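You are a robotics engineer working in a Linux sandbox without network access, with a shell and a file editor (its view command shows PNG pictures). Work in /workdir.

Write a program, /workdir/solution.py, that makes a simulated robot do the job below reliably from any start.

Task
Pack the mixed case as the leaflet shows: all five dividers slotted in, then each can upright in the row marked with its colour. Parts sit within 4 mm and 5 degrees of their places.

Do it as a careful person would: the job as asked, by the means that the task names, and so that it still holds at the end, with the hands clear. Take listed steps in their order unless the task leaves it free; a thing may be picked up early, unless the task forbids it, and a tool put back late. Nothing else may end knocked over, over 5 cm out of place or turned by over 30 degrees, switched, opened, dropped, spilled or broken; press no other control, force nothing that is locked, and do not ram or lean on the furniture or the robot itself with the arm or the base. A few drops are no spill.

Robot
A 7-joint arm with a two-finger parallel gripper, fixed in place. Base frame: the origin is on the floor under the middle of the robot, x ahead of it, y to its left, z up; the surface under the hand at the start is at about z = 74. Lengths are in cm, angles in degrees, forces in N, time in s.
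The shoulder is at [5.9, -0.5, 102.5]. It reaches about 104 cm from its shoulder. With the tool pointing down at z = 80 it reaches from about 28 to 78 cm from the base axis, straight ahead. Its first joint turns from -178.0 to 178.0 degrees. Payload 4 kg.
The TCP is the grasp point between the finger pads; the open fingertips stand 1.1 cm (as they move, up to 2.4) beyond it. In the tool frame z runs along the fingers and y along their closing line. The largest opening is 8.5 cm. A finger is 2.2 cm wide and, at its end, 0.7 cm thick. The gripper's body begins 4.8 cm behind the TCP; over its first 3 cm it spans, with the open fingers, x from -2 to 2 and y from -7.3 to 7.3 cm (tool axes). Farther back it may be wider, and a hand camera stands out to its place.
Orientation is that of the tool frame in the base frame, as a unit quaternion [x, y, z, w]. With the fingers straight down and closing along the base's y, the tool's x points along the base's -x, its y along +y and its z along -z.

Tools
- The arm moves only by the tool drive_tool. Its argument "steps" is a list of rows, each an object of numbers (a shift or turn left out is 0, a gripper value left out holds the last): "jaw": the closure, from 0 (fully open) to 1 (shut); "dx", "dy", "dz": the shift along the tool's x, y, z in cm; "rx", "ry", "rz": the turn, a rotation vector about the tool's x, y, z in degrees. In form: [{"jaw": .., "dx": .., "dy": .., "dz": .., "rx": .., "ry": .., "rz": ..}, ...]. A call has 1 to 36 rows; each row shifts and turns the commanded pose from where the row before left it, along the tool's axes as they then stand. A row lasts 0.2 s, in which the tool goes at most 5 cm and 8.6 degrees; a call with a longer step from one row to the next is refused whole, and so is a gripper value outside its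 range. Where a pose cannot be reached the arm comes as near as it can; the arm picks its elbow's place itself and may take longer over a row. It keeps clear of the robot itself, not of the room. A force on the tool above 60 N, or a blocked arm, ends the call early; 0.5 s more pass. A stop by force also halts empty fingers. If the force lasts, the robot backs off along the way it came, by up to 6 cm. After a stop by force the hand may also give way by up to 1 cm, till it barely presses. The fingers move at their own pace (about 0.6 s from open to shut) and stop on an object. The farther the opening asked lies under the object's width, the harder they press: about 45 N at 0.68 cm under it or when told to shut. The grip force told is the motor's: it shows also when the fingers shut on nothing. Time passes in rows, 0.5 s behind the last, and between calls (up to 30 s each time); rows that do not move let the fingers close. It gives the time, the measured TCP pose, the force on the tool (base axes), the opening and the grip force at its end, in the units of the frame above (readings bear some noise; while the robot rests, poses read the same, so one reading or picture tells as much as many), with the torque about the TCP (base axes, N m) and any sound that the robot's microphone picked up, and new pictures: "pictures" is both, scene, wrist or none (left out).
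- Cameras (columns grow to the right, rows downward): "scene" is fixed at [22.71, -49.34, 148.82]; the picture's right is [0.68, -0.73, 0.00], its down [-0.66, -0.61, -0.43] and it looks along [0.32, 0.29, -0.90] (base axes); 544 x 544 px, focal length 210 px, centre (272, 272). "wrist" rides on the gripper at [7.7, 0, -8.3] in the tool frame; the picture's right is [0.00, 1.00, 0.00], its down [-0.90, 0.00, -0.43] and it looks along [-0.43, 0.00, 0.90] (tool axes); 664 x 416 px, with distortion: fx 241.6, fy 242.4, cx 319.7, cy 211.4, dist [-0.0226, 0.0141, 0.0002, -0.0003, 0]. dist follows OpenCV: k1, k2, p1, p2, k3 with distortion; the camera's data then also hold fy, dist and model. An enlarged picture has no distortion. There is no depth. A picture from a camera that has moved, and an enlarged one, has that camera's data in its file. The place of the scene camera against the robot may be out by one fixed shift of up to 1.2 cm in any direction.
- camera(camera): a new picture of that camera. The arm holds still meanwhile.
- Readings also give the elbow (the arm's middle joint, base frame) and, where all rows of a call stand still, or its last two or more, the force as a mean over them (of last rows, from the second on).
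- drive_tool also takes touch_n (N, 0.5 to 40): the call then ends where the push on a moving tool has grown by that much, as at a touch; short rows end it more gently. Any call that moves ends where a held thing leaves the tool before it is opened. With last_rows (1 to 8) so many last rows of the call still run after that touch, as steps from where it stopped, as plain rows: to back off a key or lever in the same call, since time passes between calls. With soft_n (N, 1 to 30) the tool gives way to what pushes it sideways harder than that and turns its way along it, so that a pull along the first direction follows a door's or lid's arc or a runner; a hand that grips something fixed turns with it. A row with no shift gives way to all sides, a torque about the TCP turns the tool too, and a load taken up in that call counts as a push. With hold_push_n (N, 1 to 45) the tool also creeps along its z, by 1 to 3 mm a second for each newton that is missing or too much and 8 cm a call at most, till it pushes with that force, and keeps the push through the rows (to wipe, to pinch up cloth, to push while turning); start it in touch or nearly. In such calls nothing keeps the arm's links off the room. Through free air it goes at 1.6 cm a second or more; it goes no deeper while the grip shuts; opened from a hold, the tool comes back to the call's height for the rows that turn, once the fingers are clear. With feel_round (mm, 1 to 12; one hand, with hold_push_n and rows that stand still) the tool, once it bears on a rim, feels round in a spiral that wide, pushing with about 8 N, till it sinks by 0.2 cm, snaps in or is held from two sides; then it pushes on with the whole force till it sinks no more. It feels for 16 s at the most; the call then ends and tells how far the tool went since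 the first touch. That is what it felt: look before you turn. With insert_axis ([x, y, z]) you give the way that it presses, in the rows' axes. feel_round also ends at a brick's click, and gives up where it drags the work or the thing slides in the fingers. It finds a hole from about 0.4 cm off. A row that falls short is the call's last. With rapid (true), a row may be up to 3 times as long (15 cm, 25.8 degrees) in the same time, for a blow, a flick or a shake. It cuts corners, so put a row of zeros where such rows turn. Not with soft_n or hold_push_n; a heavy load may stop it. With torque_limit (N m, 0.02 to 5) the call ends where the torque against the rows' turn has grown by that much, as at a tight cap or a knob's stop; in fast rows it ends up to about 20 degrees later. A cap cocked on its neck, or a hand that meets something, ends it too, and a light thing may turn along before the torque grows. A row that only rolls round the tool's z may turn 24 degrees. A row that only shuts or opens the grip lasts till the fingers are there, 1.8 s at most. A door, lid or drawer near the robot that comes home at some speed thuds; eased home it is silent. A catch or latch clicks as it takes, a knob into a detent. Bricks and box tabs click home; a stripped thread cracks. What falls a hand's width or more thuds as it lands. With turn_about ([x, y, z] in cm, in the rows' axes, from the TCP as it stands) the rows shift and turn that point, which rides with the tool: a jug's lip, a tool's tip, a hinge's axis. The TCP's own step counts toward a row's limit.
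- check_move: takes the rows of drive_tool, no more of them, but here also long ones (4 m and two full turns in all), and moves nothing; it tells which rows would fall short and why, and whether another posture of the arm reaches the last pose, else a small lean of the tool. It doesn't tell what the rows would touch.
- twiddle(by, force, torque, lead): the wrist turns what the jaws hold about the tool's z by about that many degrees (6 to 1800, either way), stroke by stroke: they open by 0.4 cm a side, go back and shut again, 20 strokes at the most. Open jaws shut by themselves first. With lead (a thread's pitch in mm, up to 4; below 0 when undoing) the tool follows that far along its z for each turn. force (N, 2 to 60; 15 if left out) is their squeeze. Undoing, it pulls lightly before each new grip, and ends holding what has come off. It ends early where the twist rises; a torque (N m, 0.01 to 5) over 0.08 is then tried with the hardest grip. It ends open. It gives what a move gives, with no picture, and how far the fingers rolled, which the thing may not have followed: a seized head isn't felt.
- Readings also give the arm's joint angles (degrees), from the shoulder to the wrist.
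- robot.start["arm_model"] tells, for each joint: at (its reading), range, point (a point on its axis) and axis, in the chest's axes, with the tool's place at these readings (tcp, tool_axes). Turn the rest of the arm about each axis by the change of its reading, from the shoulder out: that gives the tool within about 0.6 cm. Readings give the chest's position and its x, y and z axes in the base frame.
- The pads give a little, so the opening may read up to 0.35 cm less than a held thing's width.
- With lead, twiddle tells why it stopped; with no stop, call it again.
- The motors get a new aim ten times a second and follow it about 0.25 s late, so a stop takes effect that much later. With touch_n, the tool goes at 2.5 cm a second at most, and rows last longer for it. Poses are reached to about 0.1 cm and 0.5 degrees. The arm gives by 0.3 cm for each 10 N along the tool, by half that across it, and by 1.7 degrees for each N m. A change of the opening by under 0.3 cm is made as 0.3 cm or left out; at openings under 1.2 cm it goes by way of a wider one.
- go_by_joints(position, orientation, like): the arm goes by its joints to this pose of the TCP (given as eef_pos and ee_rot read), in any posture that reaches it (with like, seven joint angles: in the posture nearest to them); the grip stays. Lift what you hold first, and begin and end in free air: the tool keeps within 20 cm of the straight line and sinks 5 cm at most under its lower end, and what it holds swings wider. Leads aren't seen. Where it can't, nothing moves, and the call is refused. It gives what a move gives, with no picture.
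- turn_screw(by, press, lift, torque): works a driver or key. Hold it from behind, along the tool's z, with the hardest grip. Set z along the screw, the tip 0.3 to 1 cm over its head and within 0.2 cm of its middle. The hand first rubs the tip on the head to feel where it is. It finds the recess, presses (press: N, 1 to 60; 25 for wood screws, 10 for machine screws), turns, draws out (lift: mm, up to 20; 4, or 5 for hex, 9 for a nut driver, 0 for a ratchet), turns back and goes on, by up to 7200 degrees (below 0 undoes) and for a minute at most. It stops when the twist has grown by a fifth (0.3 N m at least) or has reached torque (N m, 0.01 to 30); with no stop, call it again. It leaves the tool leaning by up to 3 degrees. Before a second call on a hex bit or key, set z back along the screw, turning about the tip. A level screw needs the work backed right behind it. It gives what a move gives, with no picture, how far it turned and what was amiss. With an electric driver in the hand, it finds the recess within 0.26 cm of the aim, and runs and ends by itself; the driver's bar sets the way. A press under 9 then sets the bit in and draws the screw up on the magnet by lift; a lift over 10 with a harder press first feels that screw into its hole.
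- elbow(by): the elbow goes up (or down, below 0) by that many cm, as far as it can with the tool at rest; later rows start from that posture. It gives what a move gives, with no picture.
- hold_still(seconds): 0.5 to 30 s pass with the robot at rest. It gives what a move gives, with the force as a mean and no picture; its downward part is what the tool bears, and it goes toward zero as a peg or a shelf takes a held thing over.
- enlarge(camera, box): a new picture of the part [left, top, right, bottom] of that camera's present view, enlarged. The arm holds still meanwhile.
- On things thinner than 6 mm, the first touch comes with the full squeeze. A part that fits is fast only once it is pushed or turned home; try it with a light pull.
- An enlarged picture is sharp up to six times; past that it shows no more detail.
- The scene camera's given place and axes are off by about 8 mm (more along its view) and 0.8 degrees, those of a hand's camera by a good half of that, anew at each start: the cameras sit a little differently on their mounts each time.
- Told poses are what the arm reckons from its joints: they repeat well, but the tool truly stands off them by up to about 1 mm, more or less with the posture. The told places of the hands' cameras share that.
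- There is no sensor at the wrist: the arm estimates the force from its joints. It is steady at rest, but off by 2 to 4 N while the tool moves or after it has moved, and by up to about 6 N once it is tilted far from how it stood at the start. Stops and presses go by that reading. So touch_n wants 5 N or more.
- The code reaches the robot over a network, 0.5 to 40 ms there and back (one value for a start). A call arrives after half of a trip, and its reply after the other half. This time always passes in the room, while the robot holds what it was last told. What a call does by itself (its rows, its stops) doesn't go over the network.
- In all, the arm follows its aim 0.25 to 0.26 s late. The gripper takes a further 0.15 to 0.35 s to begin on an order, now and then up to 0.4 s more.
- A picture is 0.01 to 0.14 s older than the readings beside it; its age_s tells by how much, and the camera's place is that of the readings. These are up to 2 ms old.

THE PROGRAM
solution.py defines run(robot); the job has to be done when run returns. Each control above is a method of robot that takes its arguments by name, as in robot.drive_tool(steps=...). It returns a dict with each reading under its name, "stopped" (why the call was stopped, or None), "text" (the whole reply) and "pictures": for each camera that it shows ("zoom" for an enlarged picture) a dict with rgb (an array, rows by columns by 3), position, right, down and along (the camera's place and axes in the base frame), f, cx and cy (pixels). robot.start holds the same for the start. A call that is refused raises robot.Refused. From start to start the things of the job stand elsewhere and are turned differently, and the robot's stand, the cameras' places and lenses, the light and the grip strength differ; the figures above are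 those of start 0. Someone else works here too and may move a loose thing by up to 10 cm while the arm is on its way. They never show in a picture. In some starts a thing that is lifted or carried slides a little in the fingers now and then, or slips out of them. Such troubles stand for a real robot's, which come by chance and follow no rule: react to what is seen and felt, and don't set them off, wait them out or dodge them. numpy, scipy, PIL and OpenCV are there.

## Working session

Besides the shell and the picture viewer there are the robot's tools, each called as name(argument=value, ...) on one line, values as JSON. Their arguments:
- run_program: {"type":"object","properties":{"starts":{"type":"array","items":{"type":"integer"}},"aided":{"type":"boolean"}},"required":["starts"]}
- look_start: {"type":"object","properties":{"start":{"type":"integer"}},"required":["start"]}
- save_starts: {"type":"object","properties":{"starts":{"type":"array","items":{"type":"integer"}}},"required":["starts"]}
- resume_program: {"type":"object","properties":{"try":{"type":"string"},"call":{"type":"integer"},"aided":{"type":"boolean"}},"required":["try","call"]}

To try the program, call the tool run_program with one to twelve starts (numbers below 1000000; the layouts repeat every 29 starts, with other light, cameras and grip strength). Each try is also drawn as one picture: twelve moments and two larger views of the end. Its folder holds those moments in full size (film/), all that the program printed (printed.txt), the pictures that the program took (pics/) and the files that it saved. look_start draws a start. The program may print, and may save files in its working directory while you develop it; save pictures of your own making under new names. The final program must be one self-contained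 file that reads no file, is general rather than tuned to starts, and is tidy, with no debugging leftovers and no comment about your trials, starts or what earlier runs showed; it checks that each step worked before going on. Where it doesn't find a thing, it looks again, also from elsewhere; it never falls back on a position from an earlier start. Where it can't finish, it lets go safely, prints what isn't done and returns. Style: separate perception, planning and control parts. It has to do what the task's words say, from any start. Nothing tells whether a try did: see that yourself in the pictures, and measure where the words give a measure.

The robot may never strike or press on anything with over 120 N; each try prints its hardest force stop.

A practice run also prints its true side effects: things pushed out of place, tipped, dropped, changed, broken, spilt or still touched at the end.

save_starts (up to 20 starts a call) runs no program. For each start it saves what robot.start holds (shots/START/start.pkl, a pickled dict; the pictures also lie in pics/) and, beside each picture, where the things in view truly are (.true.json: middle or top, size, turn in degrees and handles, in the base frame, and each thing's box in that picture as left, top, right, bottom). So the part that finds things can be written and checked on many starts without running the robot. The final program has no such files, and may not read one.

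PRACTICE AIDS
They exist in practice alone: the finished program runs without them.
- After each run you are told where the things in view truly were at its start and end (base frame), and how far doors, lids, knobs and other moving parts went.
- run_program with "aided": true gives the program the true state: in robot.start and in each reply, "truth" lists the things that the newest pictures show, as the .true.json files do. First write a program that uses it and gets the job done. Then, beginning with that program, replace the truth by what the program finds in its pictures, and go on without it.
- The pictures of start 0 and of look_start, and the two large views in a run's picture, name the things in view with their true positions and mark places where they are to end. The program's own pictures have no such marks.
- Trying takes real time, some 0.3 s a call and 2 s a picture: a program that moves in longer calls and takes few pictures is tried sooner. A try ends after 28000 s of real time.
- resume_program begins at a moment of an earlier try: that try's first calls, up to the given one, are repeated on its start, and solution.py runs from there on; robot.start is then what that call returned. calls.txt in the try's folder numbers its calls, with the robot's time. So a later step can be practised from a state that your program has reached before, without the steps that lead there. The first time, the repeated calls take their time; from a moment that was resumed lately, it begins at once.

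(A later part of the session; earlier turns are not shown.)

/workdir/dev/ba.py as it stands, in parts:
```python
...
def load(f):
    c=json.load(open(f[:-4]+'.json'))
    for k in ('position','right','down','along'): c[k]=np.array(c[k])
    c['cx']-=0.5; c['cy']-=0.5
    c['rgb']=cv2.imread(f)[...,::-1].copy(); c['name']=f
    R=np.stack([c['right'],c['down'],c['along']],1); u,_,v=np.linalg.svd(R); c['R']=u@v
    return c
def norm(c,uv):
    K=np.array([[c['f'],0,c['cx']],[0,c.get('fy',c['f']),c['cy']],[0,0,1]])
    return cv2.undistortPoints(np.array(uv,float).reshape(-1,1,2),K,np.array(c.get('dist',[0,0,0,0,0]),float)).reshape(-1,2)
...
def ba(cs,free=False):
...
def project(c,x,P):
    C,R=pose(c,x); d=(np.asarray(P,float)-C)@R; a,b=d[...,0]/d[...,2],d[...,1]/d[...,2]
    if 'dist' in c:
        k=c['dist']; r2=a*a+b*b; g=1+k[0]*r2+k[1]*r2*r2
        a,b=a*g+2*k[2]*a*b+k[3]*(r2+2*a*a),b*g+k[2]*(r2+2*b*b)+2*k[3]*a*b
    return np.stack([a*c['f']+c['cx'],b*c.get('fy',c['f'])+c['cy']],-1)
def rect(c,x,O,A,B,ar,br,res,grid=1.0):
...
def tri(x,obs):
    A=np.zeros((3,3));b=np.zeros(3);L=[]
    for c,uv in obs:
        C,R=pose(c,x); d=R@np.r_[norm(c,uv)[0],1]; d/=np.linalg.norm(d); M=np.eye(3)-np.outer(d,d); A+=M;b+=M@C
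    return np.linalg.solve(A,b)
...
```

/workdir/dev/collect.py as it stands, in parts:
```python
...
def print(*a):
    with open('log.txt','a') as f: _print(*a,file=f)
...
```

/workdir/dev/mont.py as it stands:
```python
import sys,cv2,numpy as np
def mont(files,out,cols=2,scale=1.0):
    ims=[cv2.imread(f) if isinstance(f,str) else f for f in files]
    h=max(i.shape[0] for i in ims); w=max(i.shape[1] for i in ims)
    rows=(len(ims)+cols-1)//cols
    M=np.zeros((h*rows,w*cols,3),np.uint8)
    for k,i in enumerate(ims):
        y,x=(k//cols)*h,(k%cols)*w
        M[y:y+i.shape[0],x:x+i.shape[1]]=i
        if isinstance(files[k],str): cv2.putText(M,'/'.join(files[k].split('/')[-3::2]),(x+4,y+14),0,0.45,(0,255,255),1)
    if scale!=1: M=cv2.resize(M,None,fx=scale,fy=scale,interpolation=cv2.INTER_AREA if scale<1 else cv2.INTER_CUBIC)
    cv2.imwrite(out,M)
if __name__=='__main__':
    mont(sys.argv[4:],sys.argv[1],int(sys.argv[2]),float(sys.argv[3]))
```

run_program(starts=[1,5,8,11,14,16], aided=true)

```text
start 1: the program ran to its end; ended at 54 s after 42 calls; force stops 0; side effects: none; picture: runs/008_start1/film.png
truly, at the start (base frame, cm): can case middle [50.1, -6.1, 77.9], turned -172.0 degrees; long divider middle [49.7, 16.2, 78.3], turned -14.0 degrees; long divider middle [48.9, 12.9, 78.3], turned -14.0 degrees; short divider middle [45.5, -22.5, 78.3], turned -1.0 degrees; short divider middle [45.4, -25.9, 78.3], turned -1.0 degrees; short divider middle [45.4, -29.3, 78.3], turned -1.0 degrees; pale ale can middle [34.2, 40.8, 81.8], turned -102.0 degrees; pale ale can middle [44.2, 42.7, 81.8], turned 125.0 degrees; pale ale can middle [58.4, 43.7, 81.8], turned 39.0 degrees; lager can middle [34.9, 30.3, 81.8], turned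 -117.0 degrees; lager can middle [50.3, 31.5, 81.8], turned -84.0 degrees; lager can middle [71.6, 25.6, 81.8], turned 155.0 degrees; red ale can middle [32.5, -45.0, 81.8], turned 21.0 degrees; red ale can middle [45.8, -37.0, 81.8], turned -112.0 degrees; red ale can middle [67.4, -35.8, 81.8], turned 4.0 degrees; stout can middle [34.7, -56.2, 81.8], turned 164.0 degrees
truly, at the end (base frame, cm): can case middle [50.1, -6.1, 77.9], turned -172.0 degrees; long divider middle [48.9, 12.9, 78.3], turned -14.0 degrees; short divider middle [45.5, -22.5, 78.3], turned -1.0 degrees; short divider middle [45.4, -25.9, 78.3], turned -1.0 degrees; short divider middle [45.4, -29.3, 78.3], turned -1.0 degrees; pale ale can middle [44.2, 42.7, 81.8], turned 125.0 degrees; pale ale can middle [58.4, 43.7, 81.8], turned 39.0 degrees; lager can middle [71.6, 25.6, 81.8], turned 155.0 degrees; red ale can middle [32.5, -45.0, 81.8], turned 21.0 degrees; red ale can middle [45.8, -37.0, 81.8], turned -112.0 degrees; red ale can middle [67.4, -35.8, 81.8], turned 4.0 degrees; stout can middle [34.7, -56.2, 81.8], turned 164.0 degrees; stout can middle [45.0, -47.2, 81.8], turned -140.0 degrees; stout can middle [61.4, -52.8, 81.8], turned -161.0 degrees; divider holder middle [45.4, -25.9, 75.4], turned -91.0 degrees

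start 5: the program ran to its end; ended at 56 s after 42 calls; force stops 0; side effects: none; picture: runs/008_start5/film.png
truly, at the start (base frame, cm): can case middle [57.2, 2.7, 77.9], turned -176.0 degrees; long divider middle [54.7, 22.0, 78.3], turned -1.0 degrees; long divider middle [54.6, 18.6, 78.3], turned -1.0 degrees; short divider middle [53.2, -15.3, 78.3], turned 1.0 degrees; short divider middle [53.2, -18.7, 78.3], turned 1.0 degrees; short divider middle [53.3, -22.1, 78.3], turned 1.0 degrees; pale ale can middle [39.5, 46.1, 81.8], turned -112.0 degrees; pale ale can middle [51.5, 40.7, 81.8], turned 110.0 degrees; pale ale can middle [65.8, 42.2, 81.8], turned -164.0 degrees; lager can middle [39.5, 31.7, 81.8], turned 8.0 degrees; lager can middle [50.6, 30.4, 81.8], turned -120.0 degrees; lager can middle [64.9, 30.7, 81.8], turned 158.0 degrees; red ale can middle [35.5, -35.0, 81.8], turned 163.0 degrees; red ale can middle [45.1, -36.3, 81.8], turned -3.0 degrees; red ale can middle [70.0, -18.4, 81.8], turned 69.0 degrees; stout can middle [37.6, -45.3, 81.8], turned 77.0 degrees
truly, at the end (base frame, cm): can case middle [57.2, 2.7, 77.9], turned -176.0 degrees; long divider middle [54.7, 22.0, 78.3], turned -1.0 degrees; long divider middle [54.6, 18.6, 78.3], turned -1.0 degrees; short divider middle [53.2, -15.3, 78.3], turned 1.0 degrees; short divider middle [53.2, -18.7, 78.3], turned 1.0 degrees; short divider middle [53.3, -22.1, 78.3], turned 1.0 degrees; pale ale can middle [39.5, 46.1, 81.8], turned -112.0 degrees; pale ale can middle [51.5, 40.7, 81.8], turned 110.0 degrees; pale ale can middle [65.8, 42.2, 81.8], turned -164.0 degrees; lager can middle [39.5, 31.7, 81.8], turned 8.0 degrees; lager can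 middle [50.6, 30.4, 81.8], turned -120.0 degrees; lager can middle [64.9, 30.7, 81.8], turned 158.0 degrees; red ale can middle [35.5, -35.0, 81.8], turned 163.0 degrees; red ale can middle [45.1, -36.3, 81.8], turned -3.0 degrees; red ale can middle [70.0, -18.4, 81.8], turned 69.0 degrees; stout can middle [37.6, -45.3, 81.8], turned 77.0 degrees

start 8: the program ran to its end; ended at 63 s after 42 calls; force stops 0; side effects: none; picture: runs/008_start8/film.png
truly, at the start (base frame, cm): can case middle [48.4, -2.1, 77.9], turned -83.0 degrees; long divider middle [50.5, 21.9, 78.3], turned 0.0 degrees; long divider middle [50.5, 18.5, 78.3], turned 0.0 degrees; short divider middle [51.0, -23.8, 78.3], turned -11.0 degrees; short divider middle [50.4, -27.1, 78.3], turned -11.0 degrees; short divider middle [49.8, -30.4, 78.3], turned -11.0 degrees; pale ale can middle [39.7, 40.2, 81.8], turned 77.0 degrees; pale ale can middle [50.0, 40.5, 81.8], turned -45.0 degrees; pale ale can middle [62.0, 36.4, 81.8], turned -155.0 degrees; lager can middle [50.4, 53.5, 81.8], turned -120.0 degrees; lager can middle [41.3, 29.6, 81.8], turned -101.0 degrees; lager can middle [67.7, 5.0, 81.8], turned 4.0 degrees; red ale can middle [39.7, -39.7, 81.8], turned -74.0 degrees; red ale can middle [51.5, -42.1, 81.8], turned -120.0 degrees; red ale can middle [66.2, -35.4, 81.8], turned -174.0 degrees; stout can middle [38.6, -59.1, 81.8], turned -174.0 degrees
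truly, at the end (base frame, cm): can case middle [48.4, -2.1, 77.9], turned -83.0 degrees; long divider middle [50.5, 21.9, 78.3], turned 0.0 degrees; long divider middle [50.5, 18.5, 78.3], turned 0.0 degrees; short divider middle [51.0, -23.8, 78.3], turned -11.0 degrees; short divider middle [50.4, -27.1, 78.3], turned -11.0 degrees; short divider middle [49.8, -30.4, 78.3], turned -11.0 degrees; pale ale can middle [39.7, 40.2, 81.8], turned 77.0 degrees; pale ale can middle [50.0, 40.5, 81.8], turned -45.0 degrees; pale ale can middle [62.0, 36.4, 81.8], turned -155.0 degrees; lager can middle [50.4, 53.5, 81.8], turned -120.0 degrees; lager can middle [41.3, 29.6, 81.8], turned -101.0 degrees; lager can middle [67.7, 5.0, 81.8], turned 4.0 degrees; red ale can middle [39.7, -39.7, 81.8], turned -74.0 degrees; red ale can middle [51.5, -42.1, 81.8], turned -120.0 degrees; red ale can middle [66.2, -35.4, 81.8], turned -174.0 degrees; stout can middle [38.6, -59.1, 81.8], turned -174.0 degrees

start 11: the program ran to its end; ended at 60 s after 42 calls; force stops 0; side effects: none; picture: runs/008_start11/film.png
truly, at the start (base frame, cm): can case middle [54.8, 0.0, 77.9], turned 0.0 degrees; long divider middle [57.4, 18.6, 78.3], turned -1.0 degrees; long divider middle [57.3, 15.2, 78.3], turned -1.0 degrees; short divider middle [51.6, -23.2, 78.3], turned -25.0 degrees; short divider middle [50.2, -26.3, 78.3], turned -25.0 degrees; short divider middle [48.8, -29.4, 78.3], turned -25.0 degrees; pale ale can middle [43.7, 44.7, 81.8], turned -87.0 degrees; pale ale can middle [54.9, 41.9, 81.8], turned -153.0 degrees; pale ale can middle [68.1, 44.0, 81.8], turned -80.0 degrees; lager can middle [39.7, 34.6, 81.8], turned -132.0 degrees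; lager can middle [50.6, 30.6, 81.8], turned -110.0 degrees; lager can middle [68.7, 29.0, 81.8], turned 131.0 degrees; red ale can middle [41.2, -40.9, 81.8], turned -149.0 degrees; red ale can middle [59.0, -43.1, 81.8], turned 26.0 degrees; red ale can middle [68.4, -22.4, 81.8], turned -116.0 degrees; stout can middle [38.7, -52.1, 81.8], turned -103.0 degrees
truly, at the end (base frame, cm): can case middle [54.8, 0.0, 77.9], turned 0.0 degrees; long divider middle [57.4, 18.6, 78.3], turned -1.0 degrees; long divider middle [57.3, 15.2, 78.3], turned -1.0 degrees; short divider middle [51.6, -23.2, 78.3], turned -25.0 degrees; short divider middle [50.2, -26.3, 78.3], turned -25.0 degrees; short divider middle [48.8, -29.4, 78.3], turned -25.0 degrees; pale ale can middle [43.7, 44.7, 81.8], turned -87.0 degrees; pale ale can middle [54.9, 41.9, 81.8], turned -153.0 degrees; pale ale can middle [68.1, 44.0, 81.8], turned -80.0 degrees; lager can middle [39.7, 34.6, 81.8], turned -132.0 degrees; lager can middle [50.6, 30.6, 81.8], turned -110.0 degrees; lager can middle [68.7, 29.0, 81.8], turned 131.0 degrees; red ale can middle [41.2, -40.9, 81.8], turned -149.0 degrees; red ale can middle [59.0, -43.1, 81.8], turned 26.0 degrees; red ale can middle [68.4, -22.4, 81.8], turned -116.0 degrees; stout can middle [38.7, -52.1, 81.8], turned -103.0 degrees

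start 14: the program ran to its end; ended at 60 s after 42 calls; force stops 0; side effects: none; picture: runs/008_start14/film.png
truly, at the start (base frame, cm): can case middle [39.6, -16.5, 77.9], turned -97.0 degrees; long divider middle [45.4, 8.1, 78.3], turned -3.0 degrees; long divider middle [45.2, 4.7, 78.3], turned -3.0 degrees; short divider middle [41.6, -37.0, 78.3], turned 2.0 degrees; short divider middle [41.7, -40.4, 78.3], turned 2.0 degrees; short divider middle [41.8, -43.8, 78.3], turned 2.0 degrees; pale ale can middle [28.9, 31.5, 81.8], turned 157.0 degrees; pale ale can middle [39.5, 27.2, 81.8], turned -50.0 degrees; pale ale can middle [59.2, 16.9, 81.8], turned 7.0 degrees; lager can middle [28.8, 15.3, 81.8], turned -126.0 degrees; lager can middle [40.0, 16.0, 81.8], turned -92.0 degrees; lager can middle [58.6, -12.1, 81.8], turned 109.0 degrees; red ale can middle [29.2, -52.6, 81.8], turned 156.0 degrees; red ale can middle [44.1, -54.6, 81.8], turned -120.0 degrees; red ale can middle [59.1, -23.8, 81.8], turned -49.0 degrees; stout can middle [28.3, -75.6, 81.8], turned -99.0 degrees
truly, at the end (base frame, cm): can case middle [39.6, -16.5, 77.9], turned -97.0 degrees; long divider middle [45.4, 8.1, 78.3], turned -3.0 degrees; long divider middle [45.2, 4.7, 78.3], turned -3.0 degrees; short divider middle [41.6, -37.0, 78.3], turned 2.0 degrees; short divider middle [41.7, -40.4, 78.3], turned 2.0 degrees; short divider middle [41.8, -43.8, 78.3], turned 2.0 degrees; pale ale can middle [39.5, 27.2, 81.8], turned -50.0 degrees; pale ale can middle [59.2, 16.9, 81.8], turned 7.0 degrees; lager can middle [40.0, 16.0, 81.8], turned -92.0 degrees; lager can middle [58.6, -12.1, 81.8], turned 109.0 degrees; red ale can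 middle [29.2, -52.6, 81.8], turned 156.0 degrees; red ale can middle [44.1, -54.6, 81.8], turned -120.0 degrees; red ale can middle [59.1, -23.8, 81.8], turned -49.0 degrees; stout can middle [28.3, -75.6, 81.8], turned -99.0 degrees; stout can middle [49.7, -71.8, 81.8], turned 117.0 degrees; stout can middle [58.5, -41.5, 81.8], turned 38.0 degrees

start 16: the program ran to its end; ended at 61 s after 42 calls; force stops 0; side effects: none; picture: runs/008_start16/film.png
truly, at the start (base frame, cm): can case middle [35.0, -12.1, 77.9], turned -87.0 degrees; long divider middle [38.4, 11.7, 78.3], turned 0.0 degrees; long divider middle [38.4, 8.3, 78.3], turned 0.0 degrees; short divider middle [44.9, -33.0, 78.3], turned 2.0 degrees; short divider middle [45.0, -36.4, 78.3], turned 2.0 degrees; short divider middle [45.1, -39.8, 78.3], turned 2.0 degrees; pale ale can middle [40.0, 41.1, 81.8], turned -153.0 degrees; pale ale can middle [39.2, 29.4, 81.8], turned 104.0 degrees; pale ale can middle [57.1, 31.1, 81.8], turned 81.0 degrees; lager can middle [29.8, 19.8, 81.8], turned -85.0 degrees; lager can middle [58.2, -7.6, 81.8], turned 23.0 degrees; lager can middle [52.9, 19.5, 81.8], turned -109.0 degrees; red ale can middle [27.9, -48.3, 81.8], turned -58.0 degrees; red ale can middle [28.5, -66.6, 81.8], turned -92.0 degrees; red ale can middle [54.4, -69.6, 81.8], turned 166.0 degrees; stout can middle [39.4, -49.3, 81.8], turned 29.0 degrees
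truly, at the end (base frame, cm): can case middle [35.0, -12.1, 77.9], turned -87.0 degrees; long divider middle [38.4, 11.7, 78.3], turned 0.0 degrees; long divider middle [38.4, 8.3, 78.3], turned 0.0 degrees; short divider middle [44.9, -33.0, 78.3], turned 2.0 degrees; short divider middle [45.0, -36.4, 78.3], turned 2.0 degrees; short divider middle [45.1, -39.8, 78.3], turned 2.0 degrees; lager can middle [29.8, 19.8, 81.8], turned -85.0 degrees; lager can middle [58.2, -7.6, 81.8], turned 23.0 degrees; red ale can middle [27.9, -48.3, 81.8], turned -58.0 degrees; red ale can middle [28.5, -66.6, 81.8], turned -92.0 degrees; red ale can middle [54.4, -69.6, 81.8], turned 166.0 degrees; stout can middle [39.4, -49.3, 81.8], turned 29.0 degrees; stout can middle [58.1, -48.1, 81.8], turned 162.0 degrees; stout can middle [53.9, -60.0, 81.8], turned 76.0 degrees; divider holder middle [45.0, -36.4, 75.4], turned -88.0 degrees
```

```bash
cd /workdir; python3 dev/mont.py /tmp/m.png 3 0.72 $(ls runs/008_start16/pics/*wrist.png | tail -n +2 | head -21); grep -h "^go" runs/008_start16/log.txt runs/008_start11/log.txt | cut -c1-150 | awk 'NR<=14 || (NR>=22 && NR<=25)'; grep -h "joint angles" runs/008_*/log.txt; python3 -c "
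import json
for d in json.load(open('runs/008_start16/data.json')):
    for t in d['truth']:
        if t['name'][-3:]!='can' and 'divider'!=t['name'][-7:] and t['name']!='can case': print(t)
" | sort -u
```

```text
go [ 22.73 -39.03 112.  ] 180 0 err [0.   0.   0.06] [ 0.11 -0.11 -0.  ] q [ -66.    15.     1.4   75.1   -0.4   89.7 -112.7] 0.9 None
go [ 29.47 -44.15 120.  ] 28 10 err [-0.11 -0.01  0.03] [ 0.09 -0.29 -0.34] q [-71.1  30.4  -7.5  38.   -6.4 112.2  90.6] 12.9 None
go [ 46.96 -28.68 120.  ] 55 10 err [ 0.12 -0.    0.  ] [-0.29 -0.05  0.25] q [-46.6  30.8 -14.2  38.   -2.9 111.7  88. ] 14.8 None
go [ 55.51  -6.96 120.  ] 82 10 err [-0.1  -0.05  0.09] [ 0.15  0.16 -0.09] q [-22.1  31.4 -20.8  37.6   0.6 112.1  86.5] 16.7 None
go [ 53.28  16.28 120.  ] 109 10 err [0.01 0.03 0.01] [ 0.16 -0.1  -0.03] q [  3.1  32.2 -26.9  37.2   4.4 112.2  84.5] 18.4 None
go [ 40.73  35.97 120.  ] 136 10 err [-0.08  0.04  0.  ] [-0.03 -0.33 -0.29] q [ 28.2  32.6 -32.7  37.8   8.  111.8  83. ] 20.3 None
go [ 52.98  17.1  120.  ] 20 20 err [-0.03 -0.11 -0.1 ] [ 0.39 -0.03  0.42] q [ 11.6  12.  -10.5  68.5   2.3  79.8  -1.8] 24.0 None
go [ 41.36 -35.36 120.  ] -45 20 err [0.07 0.06 0.22] [-0.21  0.29  0.02] q [-27.6  11.5  23.2  69.1  -6.   80.1   4.6] 27.7 None
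go [ 37.5  -11.07 107.7 ] -158 0 err [-0.14 -0.08  0.04] [-0.16  0.2  -0.38] q [   3.6    3.1   25.1   97.8   -1.4   79.7 -135.7] 32.2 None
go [ 37.49  -6.13 105.22] -113 25 err [0.13 0.07 0.06] [-0.15  0.1   0.4 ] q [  19.2   10.3   12.1   99.4   19.5   84.  -124.5] 34.2 None
go [ 33.97  -9.6  105.7 ] -68 0 err [-0.02 -0.02 -0.01] [ 0.48 -0.32 -0.08] q [  5.5  -2.1  24.5 106.5   0.4  75.3 -48.7] 36.2 None
go [ 29.03  -9.61 105.22] -23 25 err [-0.05 -0.   -0.03] [-0.28 -0.2  -0.27] q [ 17.9 -30.1  18.5 129.6  22.2  57.6 -30.6] 38.1 None
go [ 32.5  -13.13 107.7 ] 22 0 err [ 0.04  0.03 -0.04] [0.09 0.13 0.09] q [ 57.5 -13.7  70.3 104.1  12.8  80.7  32.3] 40.2 None
go [ 34.22 -13.97 113.16] 67 -10 err [ 0.01 -0.    0.06] [-0.2  -0.05 -0.04] q [ 77.8 -15.2  76.6  93.   24.1  94.5  66.3] 42.1 None
go [ 45.92  -2.7  112.  ] 180 0 err [-0.01  0.05  0.  ] [-0.   -0.11  0.  ] q [124.6 -40.8  78.2  81.2  41.4 104.3 142.1] 1.2 None
go [ 29.47 -44.15 120.  ] 28 10 err [-0.    0.02 -0.06] [ 0.05  0.3  -0.24] q [-69.6  30.1  -2.9  38.5  -9.5 112.1  91.8] 11.1 None
go [ 46.96 -28.68 120.  ] 55 10 err [ 0.12  0.03 -0.03] [ 0.13 -0.35  0.29] q [-44.8  30.7  -9.9  37.7  -5.1 112.2  89. ] 13.0 None
go [ 55.51  -6.96 120.  ] 82 10 err [-0.06 -0.09  0.08] [-0.27 -0.05 -0.12] q [-21.   30.7 -17.2  38.3  -1.5 111.5  87.7] 14.8 None
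joint angles: [-59.6, 29.7, -8.3, 39.3, -6.3, 111.5, 89.9]
joint angles: [-58.4, 29.8, -5.9, 39.0, -7.4, 111.9, 90.6]
joint angles: [-59.8, 29.7, -9.2, 39.4, -5.8, 111.4, 89.5]
joint angles: [-60.5, 29.8, -10.7, 39.3, -5.2, 111.4, 89.2]
joint angles: [-58.9, 29.5, -6.4, 39.4, -7.5, 111.4, 90.7]
joint angles: [-59.5, 29.9, -8.3, 38.9, -6.2, 111.9, 89.9]
```

View /tmp/m.png

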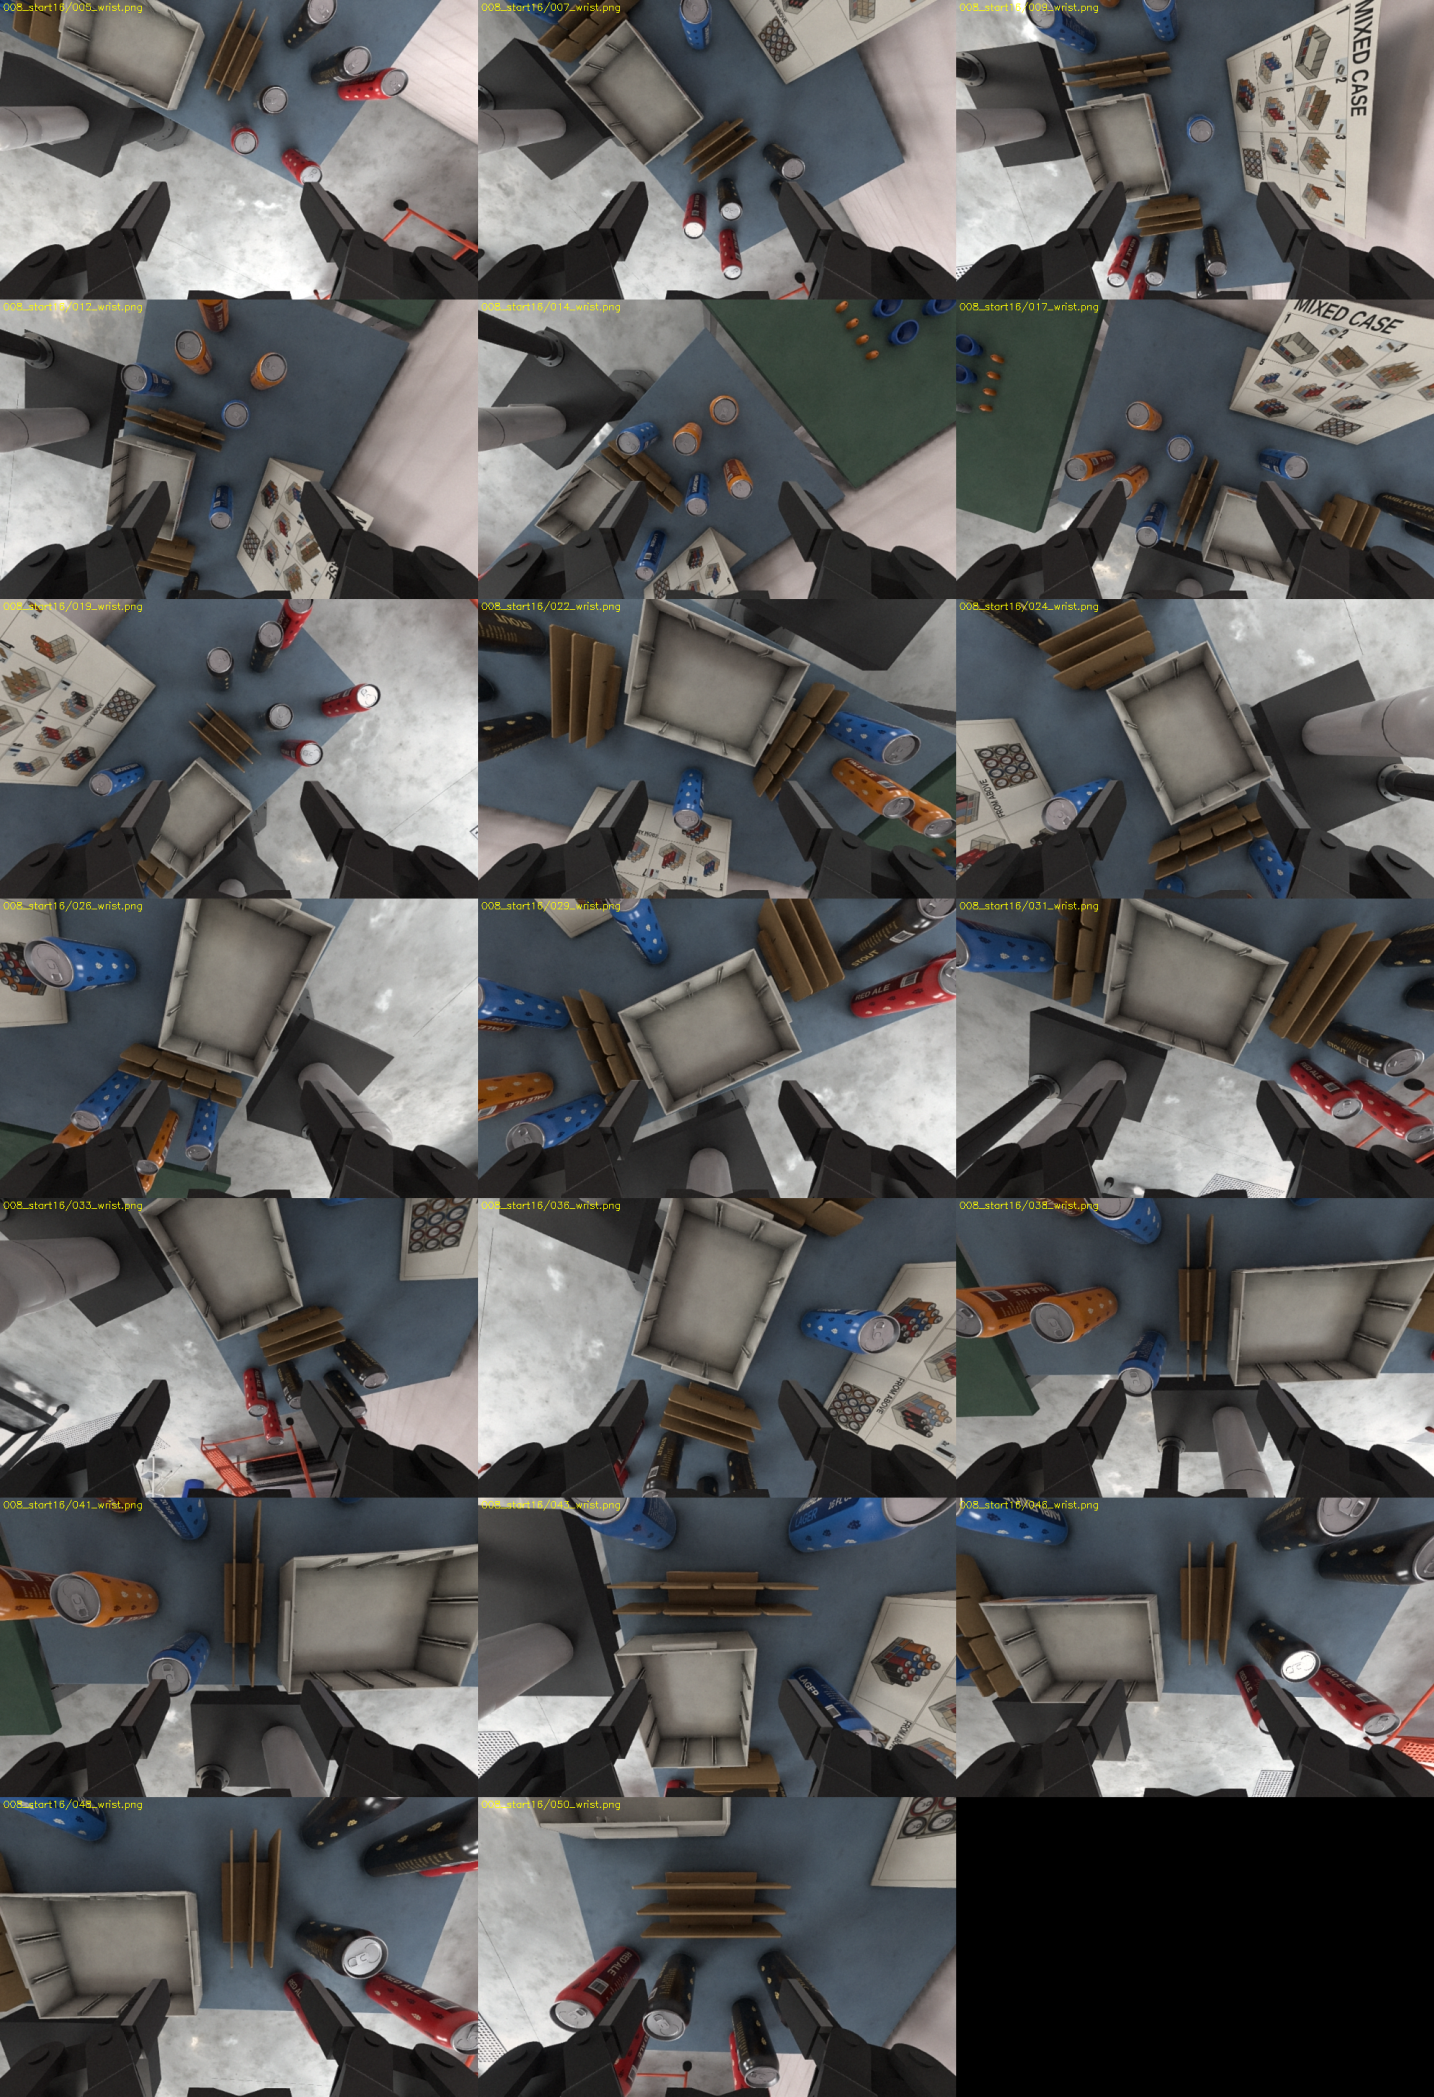

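```bash
cd /workdir; for s in 1 5 8 11 14 16; do python3 - $s <<'EOF'
import sys; sys.path.insert(0,'/workdir/dev')
from ba import *
import io,contextlib
s=sys.argv[1]
cs=[load(f) for f in sorted(glob.glob(f'/workdir/runs/008_start{s}/pics/*wrist.png'))]
with contextlib.redirect_stdout(io.StringIO()): x=ba(cs)
print(s,x); pickle.dump(x,open(f'/workdir/runs/008_start{s}/x.pkl','wb'))
EOF
done; python3 dev/mont.py /tmp/m.png 2 1 runs/008_start{16,11}/pics/009_wrist.png runs/008_start{16,11}/pics/017_wrist.png  runs/008_start{5,14}/pics/009_wrist.png runs/008_start{1,8}/pics/007_wrist.png
```

```text
1 [-0.555  0.297 -0.077 -0.214  0.162 -0.206]
5 [-0.45   0.303 -0.755  0.261  0.303 -0.112]
8 [-0.2   -0.161  1.002  0.101  0.071  0.067]
11 [ 0.137  0.057  0.31  -0.28   0.148  0.105]
14 [ 0.132 -0.334  0.456  0.205 -0.209  0.077]
16 [-0.248  0.316  0.72   0.151 -0.419 -0.116][ WARN:0@0.045] global loadsave.cpp:275 findDecoder imread_('runs/008_start5/pics/009_wrist.png'): can't open/read file: check file path/integrity
[ WARN:0@0.045] global loadsave.cpp:275 findDecoder imread_('runs/008_start14/pics/009_wrist.png'): can't open/read file: check file path/integrity
Traceback (most recent call last):
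  File "/workdir/dev/mont.py", line 14, in <module>
    mont(sys.argv[4:],sys.argv[1],int(sys.argv[2]),float(sys.argv[3]))
    ~~~~^^^^^^^^^^^^^^^^^^^^^^^^^^^^^^^^^^^^^^^^^^^^^^^^^^^^^^^^^^^^^^
  File "/workdir/dev/mont.py", line 4, in mont
    h=max(i.shape[0] for i in ims); w=max(i.shape[1] for i in ims)
  File "/workdir/dev/mont.py", line 4, in <genexpr>
    h=max(i.shape[0] for i in ims); w=max(i.shape[1] for i in ims)
          ^^^^^^^
AttributeError: 'NoneType' object has no attribute 'shape'
```

View /tmp/m.png

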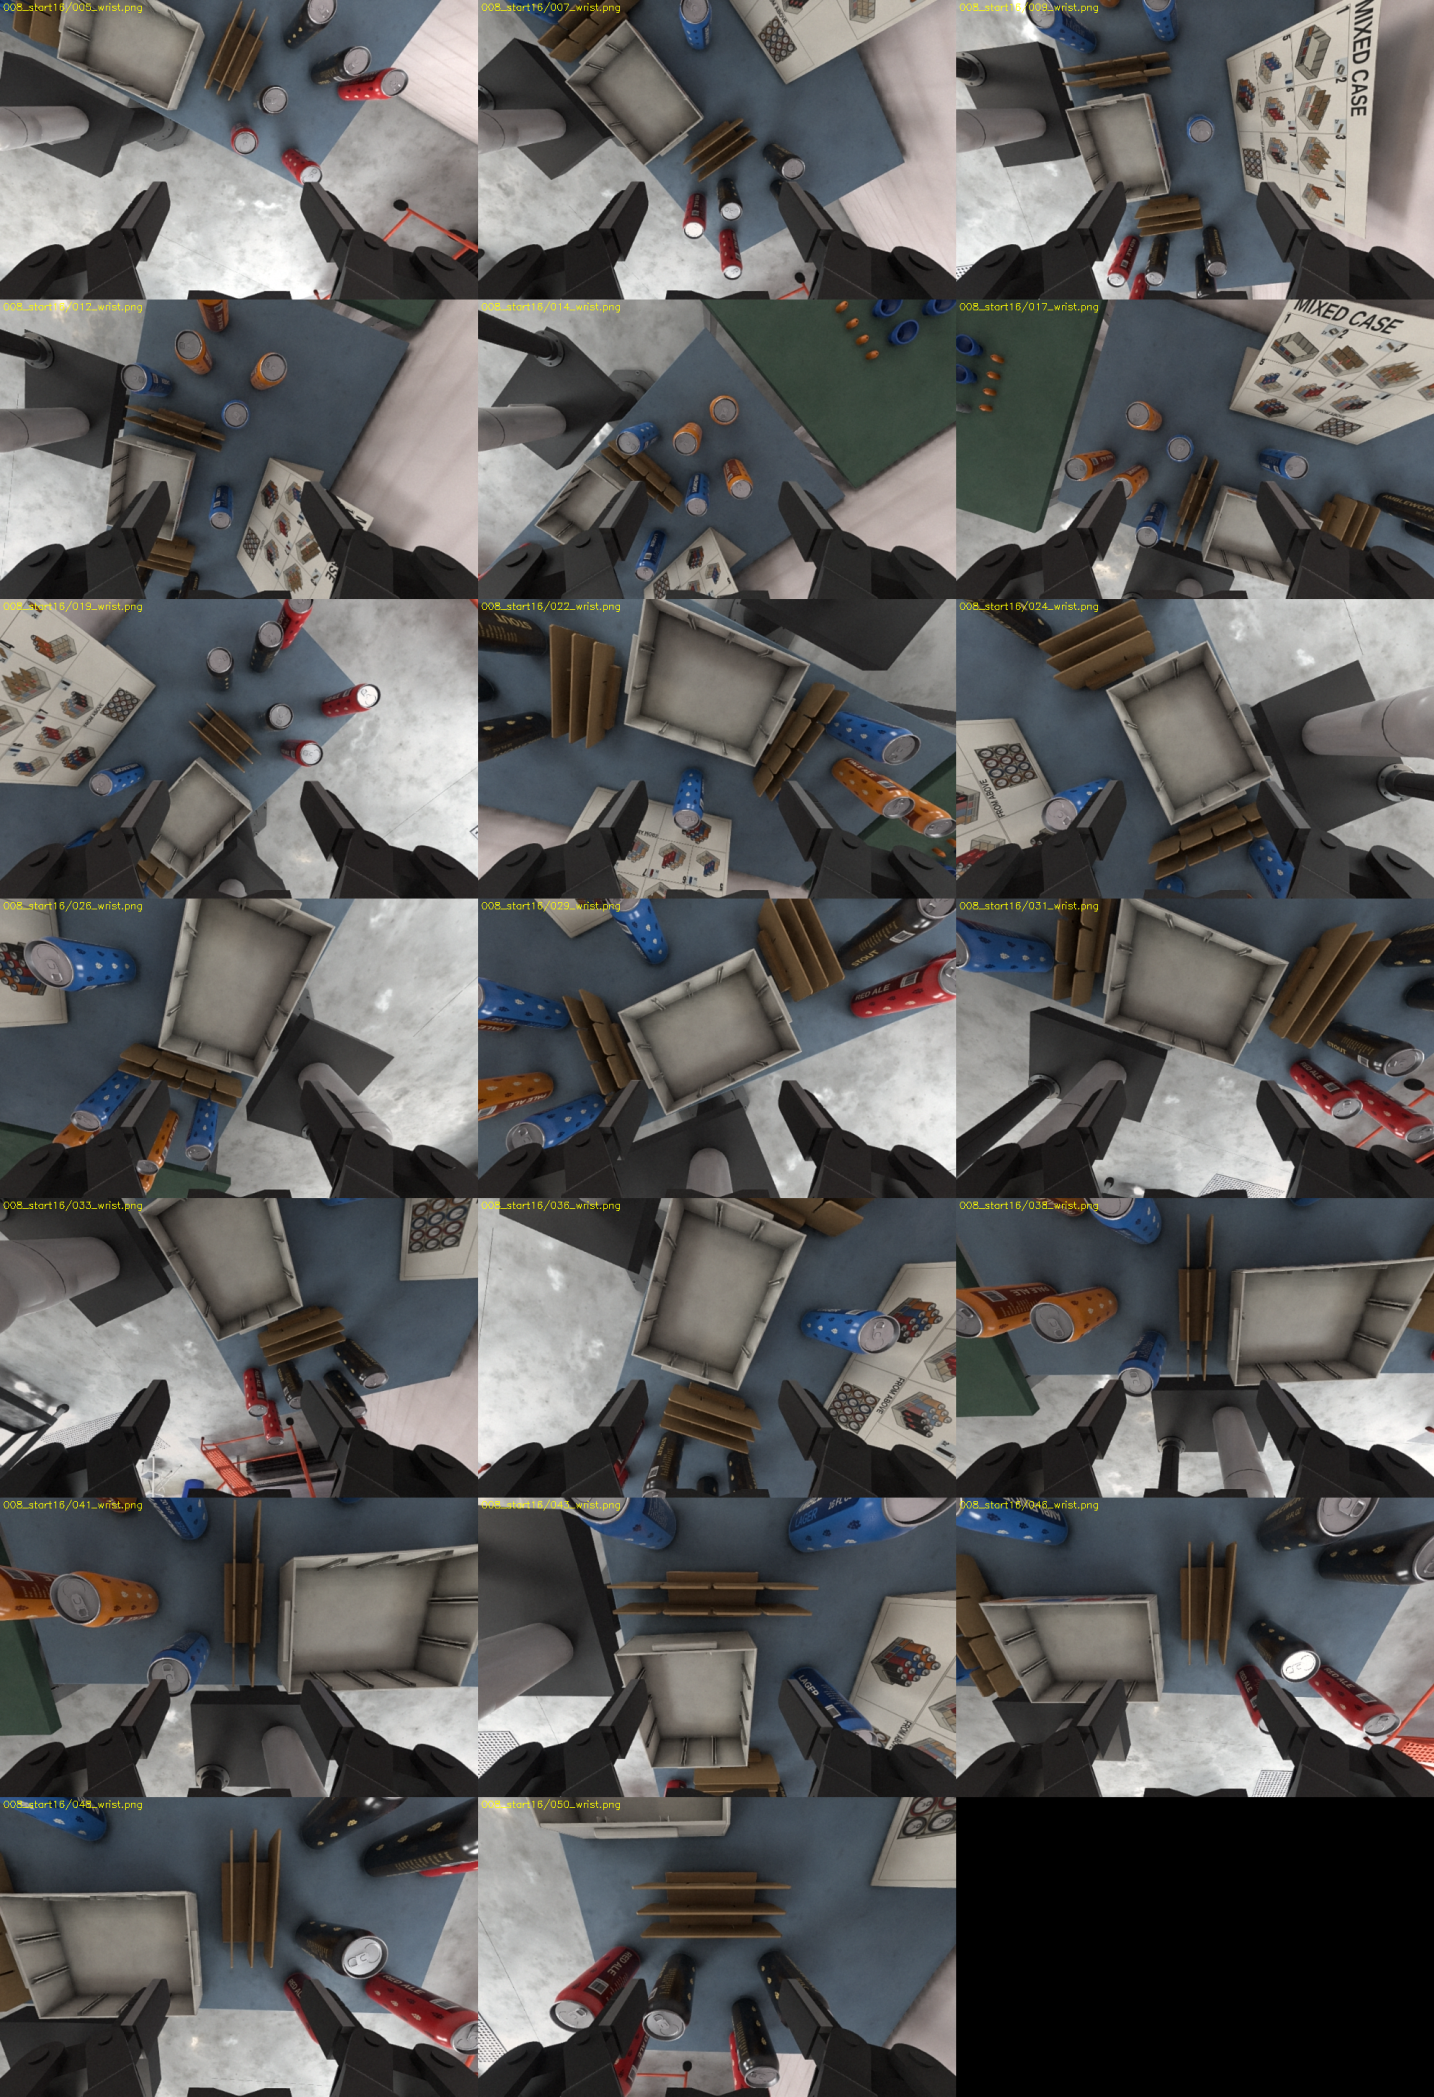

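```bash
cd /workdir; rm /tmp/m.png; cat > dev/leaf.py <<'EOF'
import sys; sys.path.insert(0,'/workdir/dev')
from ba import *
from mont import mont
ims=[]
for s in (16,14,11,1,5,8):
    x=pickle.load(open(f'/workdir/runs/008_start{s}/x.pkl','rb'))
    cs=[load(f) for f in sorted(glob.glob(f'/workdir/runs/008_start{s}/pics/*wrist.png'))]
    sift=cv2.SIFT_create(contrastThreshold=0.02,enable_precise_upscale=True); F=[]
    for c in cs:
        k,d=sift.detectAndCompute(cv2.cvtColor(c['rgb'],cv2.COLOR_RGB2GRAY),None); F.append((np.array([p.pt for p in k]),d))
    P=[]
    for i in range(len(cs)):
        for j in range(i):
            if np.linalg.norm(cs[i]['position']-cs[j]['position'])<10: continue
            for a,b in cv2.BFMatcher().knnMatch(F[i][1],F[j][1],2):
                if a.distance<0.7*b.distance:
                    u,v=F[i][0][a.queryIdx],F[j][0][a.trainIdx]
                    p=tri(x,[(cs[i],u),(cs[j],v)])
                    if p[0]>62 and 76<p[2]<115 and np.linalg.norm(project(cs[i],x,p)-u)<0.6: P.append(p)
    P=np.array(P); best=None; rng=np.random.default_rng(0)
    for _ in range(500):
        q=P[rng.choice(len(P),3,replace=False)]; n=np.cross(q[1]-q[0],q[2]-q[0]); n/=np.linalg.norm(n)+1e-9
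        m=np.abs((P-q[0])@n)<0.3
        if best is None or m.sum()>best.sum(): best=m
    Q=P[best]; n=np.linalg.svd(Q-Q.mean(0),full_matrices=False)[2][2]; n*=np.sign(n[2])
    A=np.cross([0,0,1],n); A/=np.linalg.norm(A); B=np.cross(n,A); O=Q.mean(0); O=O-B*(O[2]-74)/B[2]
    print(s,len(P),best.sum(),'normal',n,'lean from vertical',np.degrees(np.arcsin(n[2])),'yaw',np.degrees(np.arctan2(-n[1],-n[0])),O)
    if s in (16,14):
        for k in (3,6): ims.append(rect(cs[k],x,O,A,B,(-30,30),(-4,44),0.1,4))
mont(ims,'/tmp/m.png',2)
EOF
python3 dev/leaf.py
```

```text
16 302 266 normal [-0.859 -0.068  0.508] lean from vertical 30.51591393734412 yaw 4.514395110429288 [ 70.09  -14.863  74.   ]
14 322 322 normal [-0.863  0.016  0.506] lean from vertical 30.380371706379314 yaw -1.0428199389783814 [ 67.689 -19.404  74.   ]
11 1201 690 normal [-0.87  -0.026  0.493] lean from vertical 29.520868851940552 yaw 1.7294725635359463 [74.996  2.462 74.   ]
1 948 638 normal [-0.865  0.013  0.501] lean from vertical 30.081116980282463 yaw -0.8389078349121187 [73.268 -0.741 74.   ]
5 787 360 normal [-0.863 -0.079  0.5  ] lean from vertical 29.98725651691566 yaw 5.213002391589453 [78.11  -3.376 74.   ]
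8 803 623 normal [-0.864 -0.021  0.503] lean from vertical 30.22413631214379 yaw 1.3979742542469398 [76.929 -6.394 74.   ]
```

View /tmp/m.png

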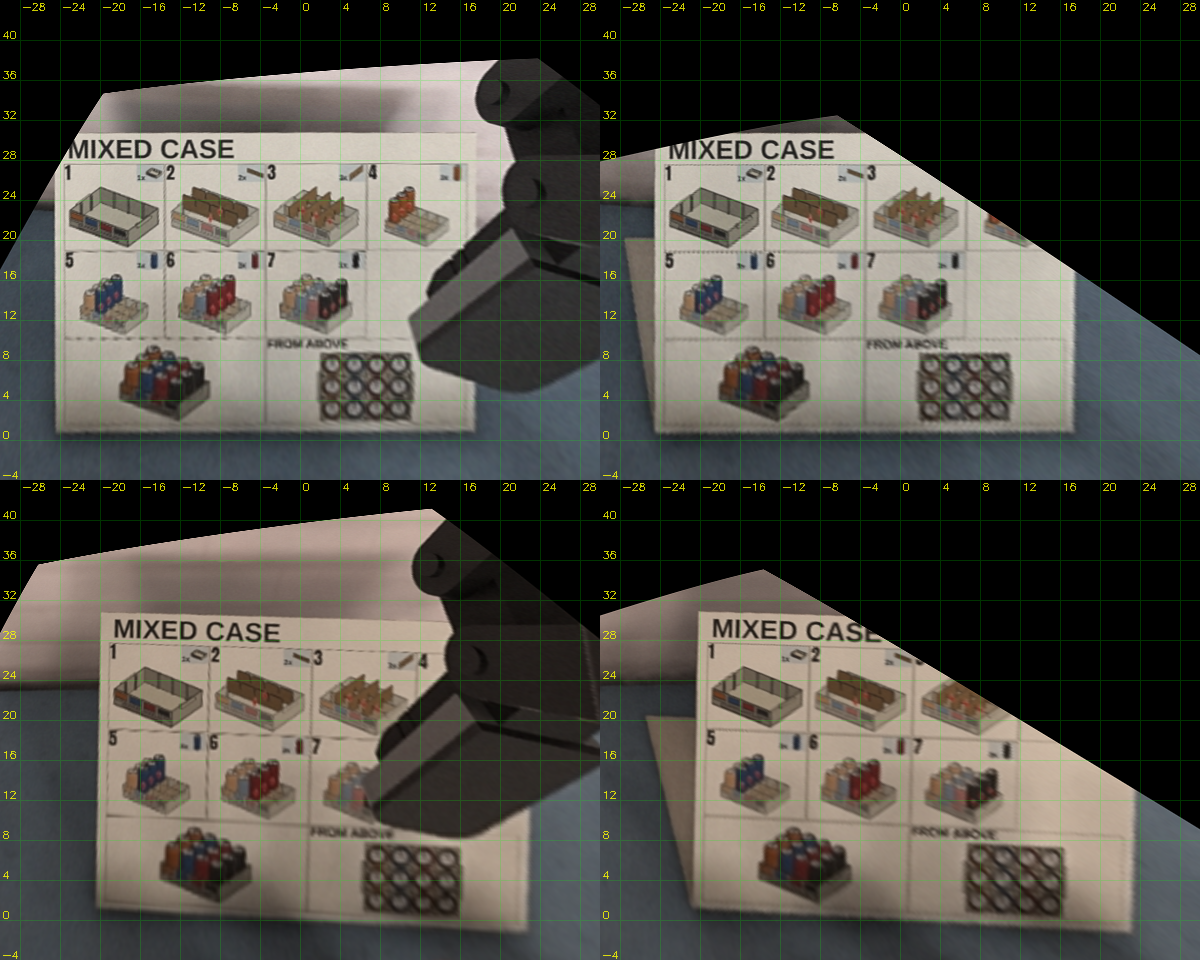

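```bash
cd /workdir; rm /tmp/m.png; python3 - <<'EOF'
import sys; sys.path.insert(0,'/workdir/dev')
from ba import *
from mont import mont
ims=[]
rng=np.random.default_rng(1)
for s in (16,14,11,1,5,8):
    x=pickle.load(open(f'/workdir/runs/008_start{s}/x.pkl','rb'))
    cs=[load(f) for f in sorted(glob.glob(f'/workdir/runs/008_start{s}/pics/*wrist.png'))][1:]
    D=json.load(open(f'/workdir/runs/008_start{s}/data.json')); row=[]
    for c,d in zip(cs,D):
        for t in d['truth']:
            if t['name'][-3:]=='can':
                P=np.r_[t['centre'][:2],89.7]; u=project(c,x,P); v=P-c['position']
                if 30<u[0]<630 and 30<u[1]<240 and np.hypot(v[0],v[1])<-v[2]*0.9: row.append(rect(c,x,P,[1,0,0],[0,1,0],(-4.4,4.4),(-4.4,4.4),0.08,0))
    ims+=[row[i] for i in rng.choice(len(row),12,replace=False)]
mont(ims,'/tmp/m1.png',12)
x=np.array([0.092,0.186,0.533,-0.467,0.015,0.087]); ims=[]
c=load('/workdir/runs/006_start0/pics/046_zoom.png')
P=np.array([53.8,23.2,0]); v=P-c['position']; v[2]=0; v/=np.linalg.norm(v); A=np.cross(v,[0,0,1])
ims.append(rect(c,x,P+[0,0,89.7],A,v,(-4.4,4.4),(-4.4,4.4),0.02,0.5))
c=load('/workdir/runs/006_start0/pics/054_zoom.png'); ims.append(rect(c,x,[38.7,-49.2,89.7],[1,0,0],[0,1,0],(-4.4,4.4),(-4.4,4.4),0.02,0.5))
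ims.append(rect(c,x,[51.4,-47.4,89.7],[1,0,0],[0,1,0],(-4.4,4.4),(-4.4,4.4),0.02,0.5))
mont(ims,'/tmp/m2.png',3)
a=cv2.imread('/tmp/m1.png');b=cv2.imread('/tmp/m2.png')
w=max(a.shape[1],b.shape[1]); cv2.imwrite('/tmp/m.png',np.vstack([np.pad(i,((0,0),(0,w-i.shape[1]),(0,0))) for i in (a,b)]))
EOF
```

```text
(no output)
```

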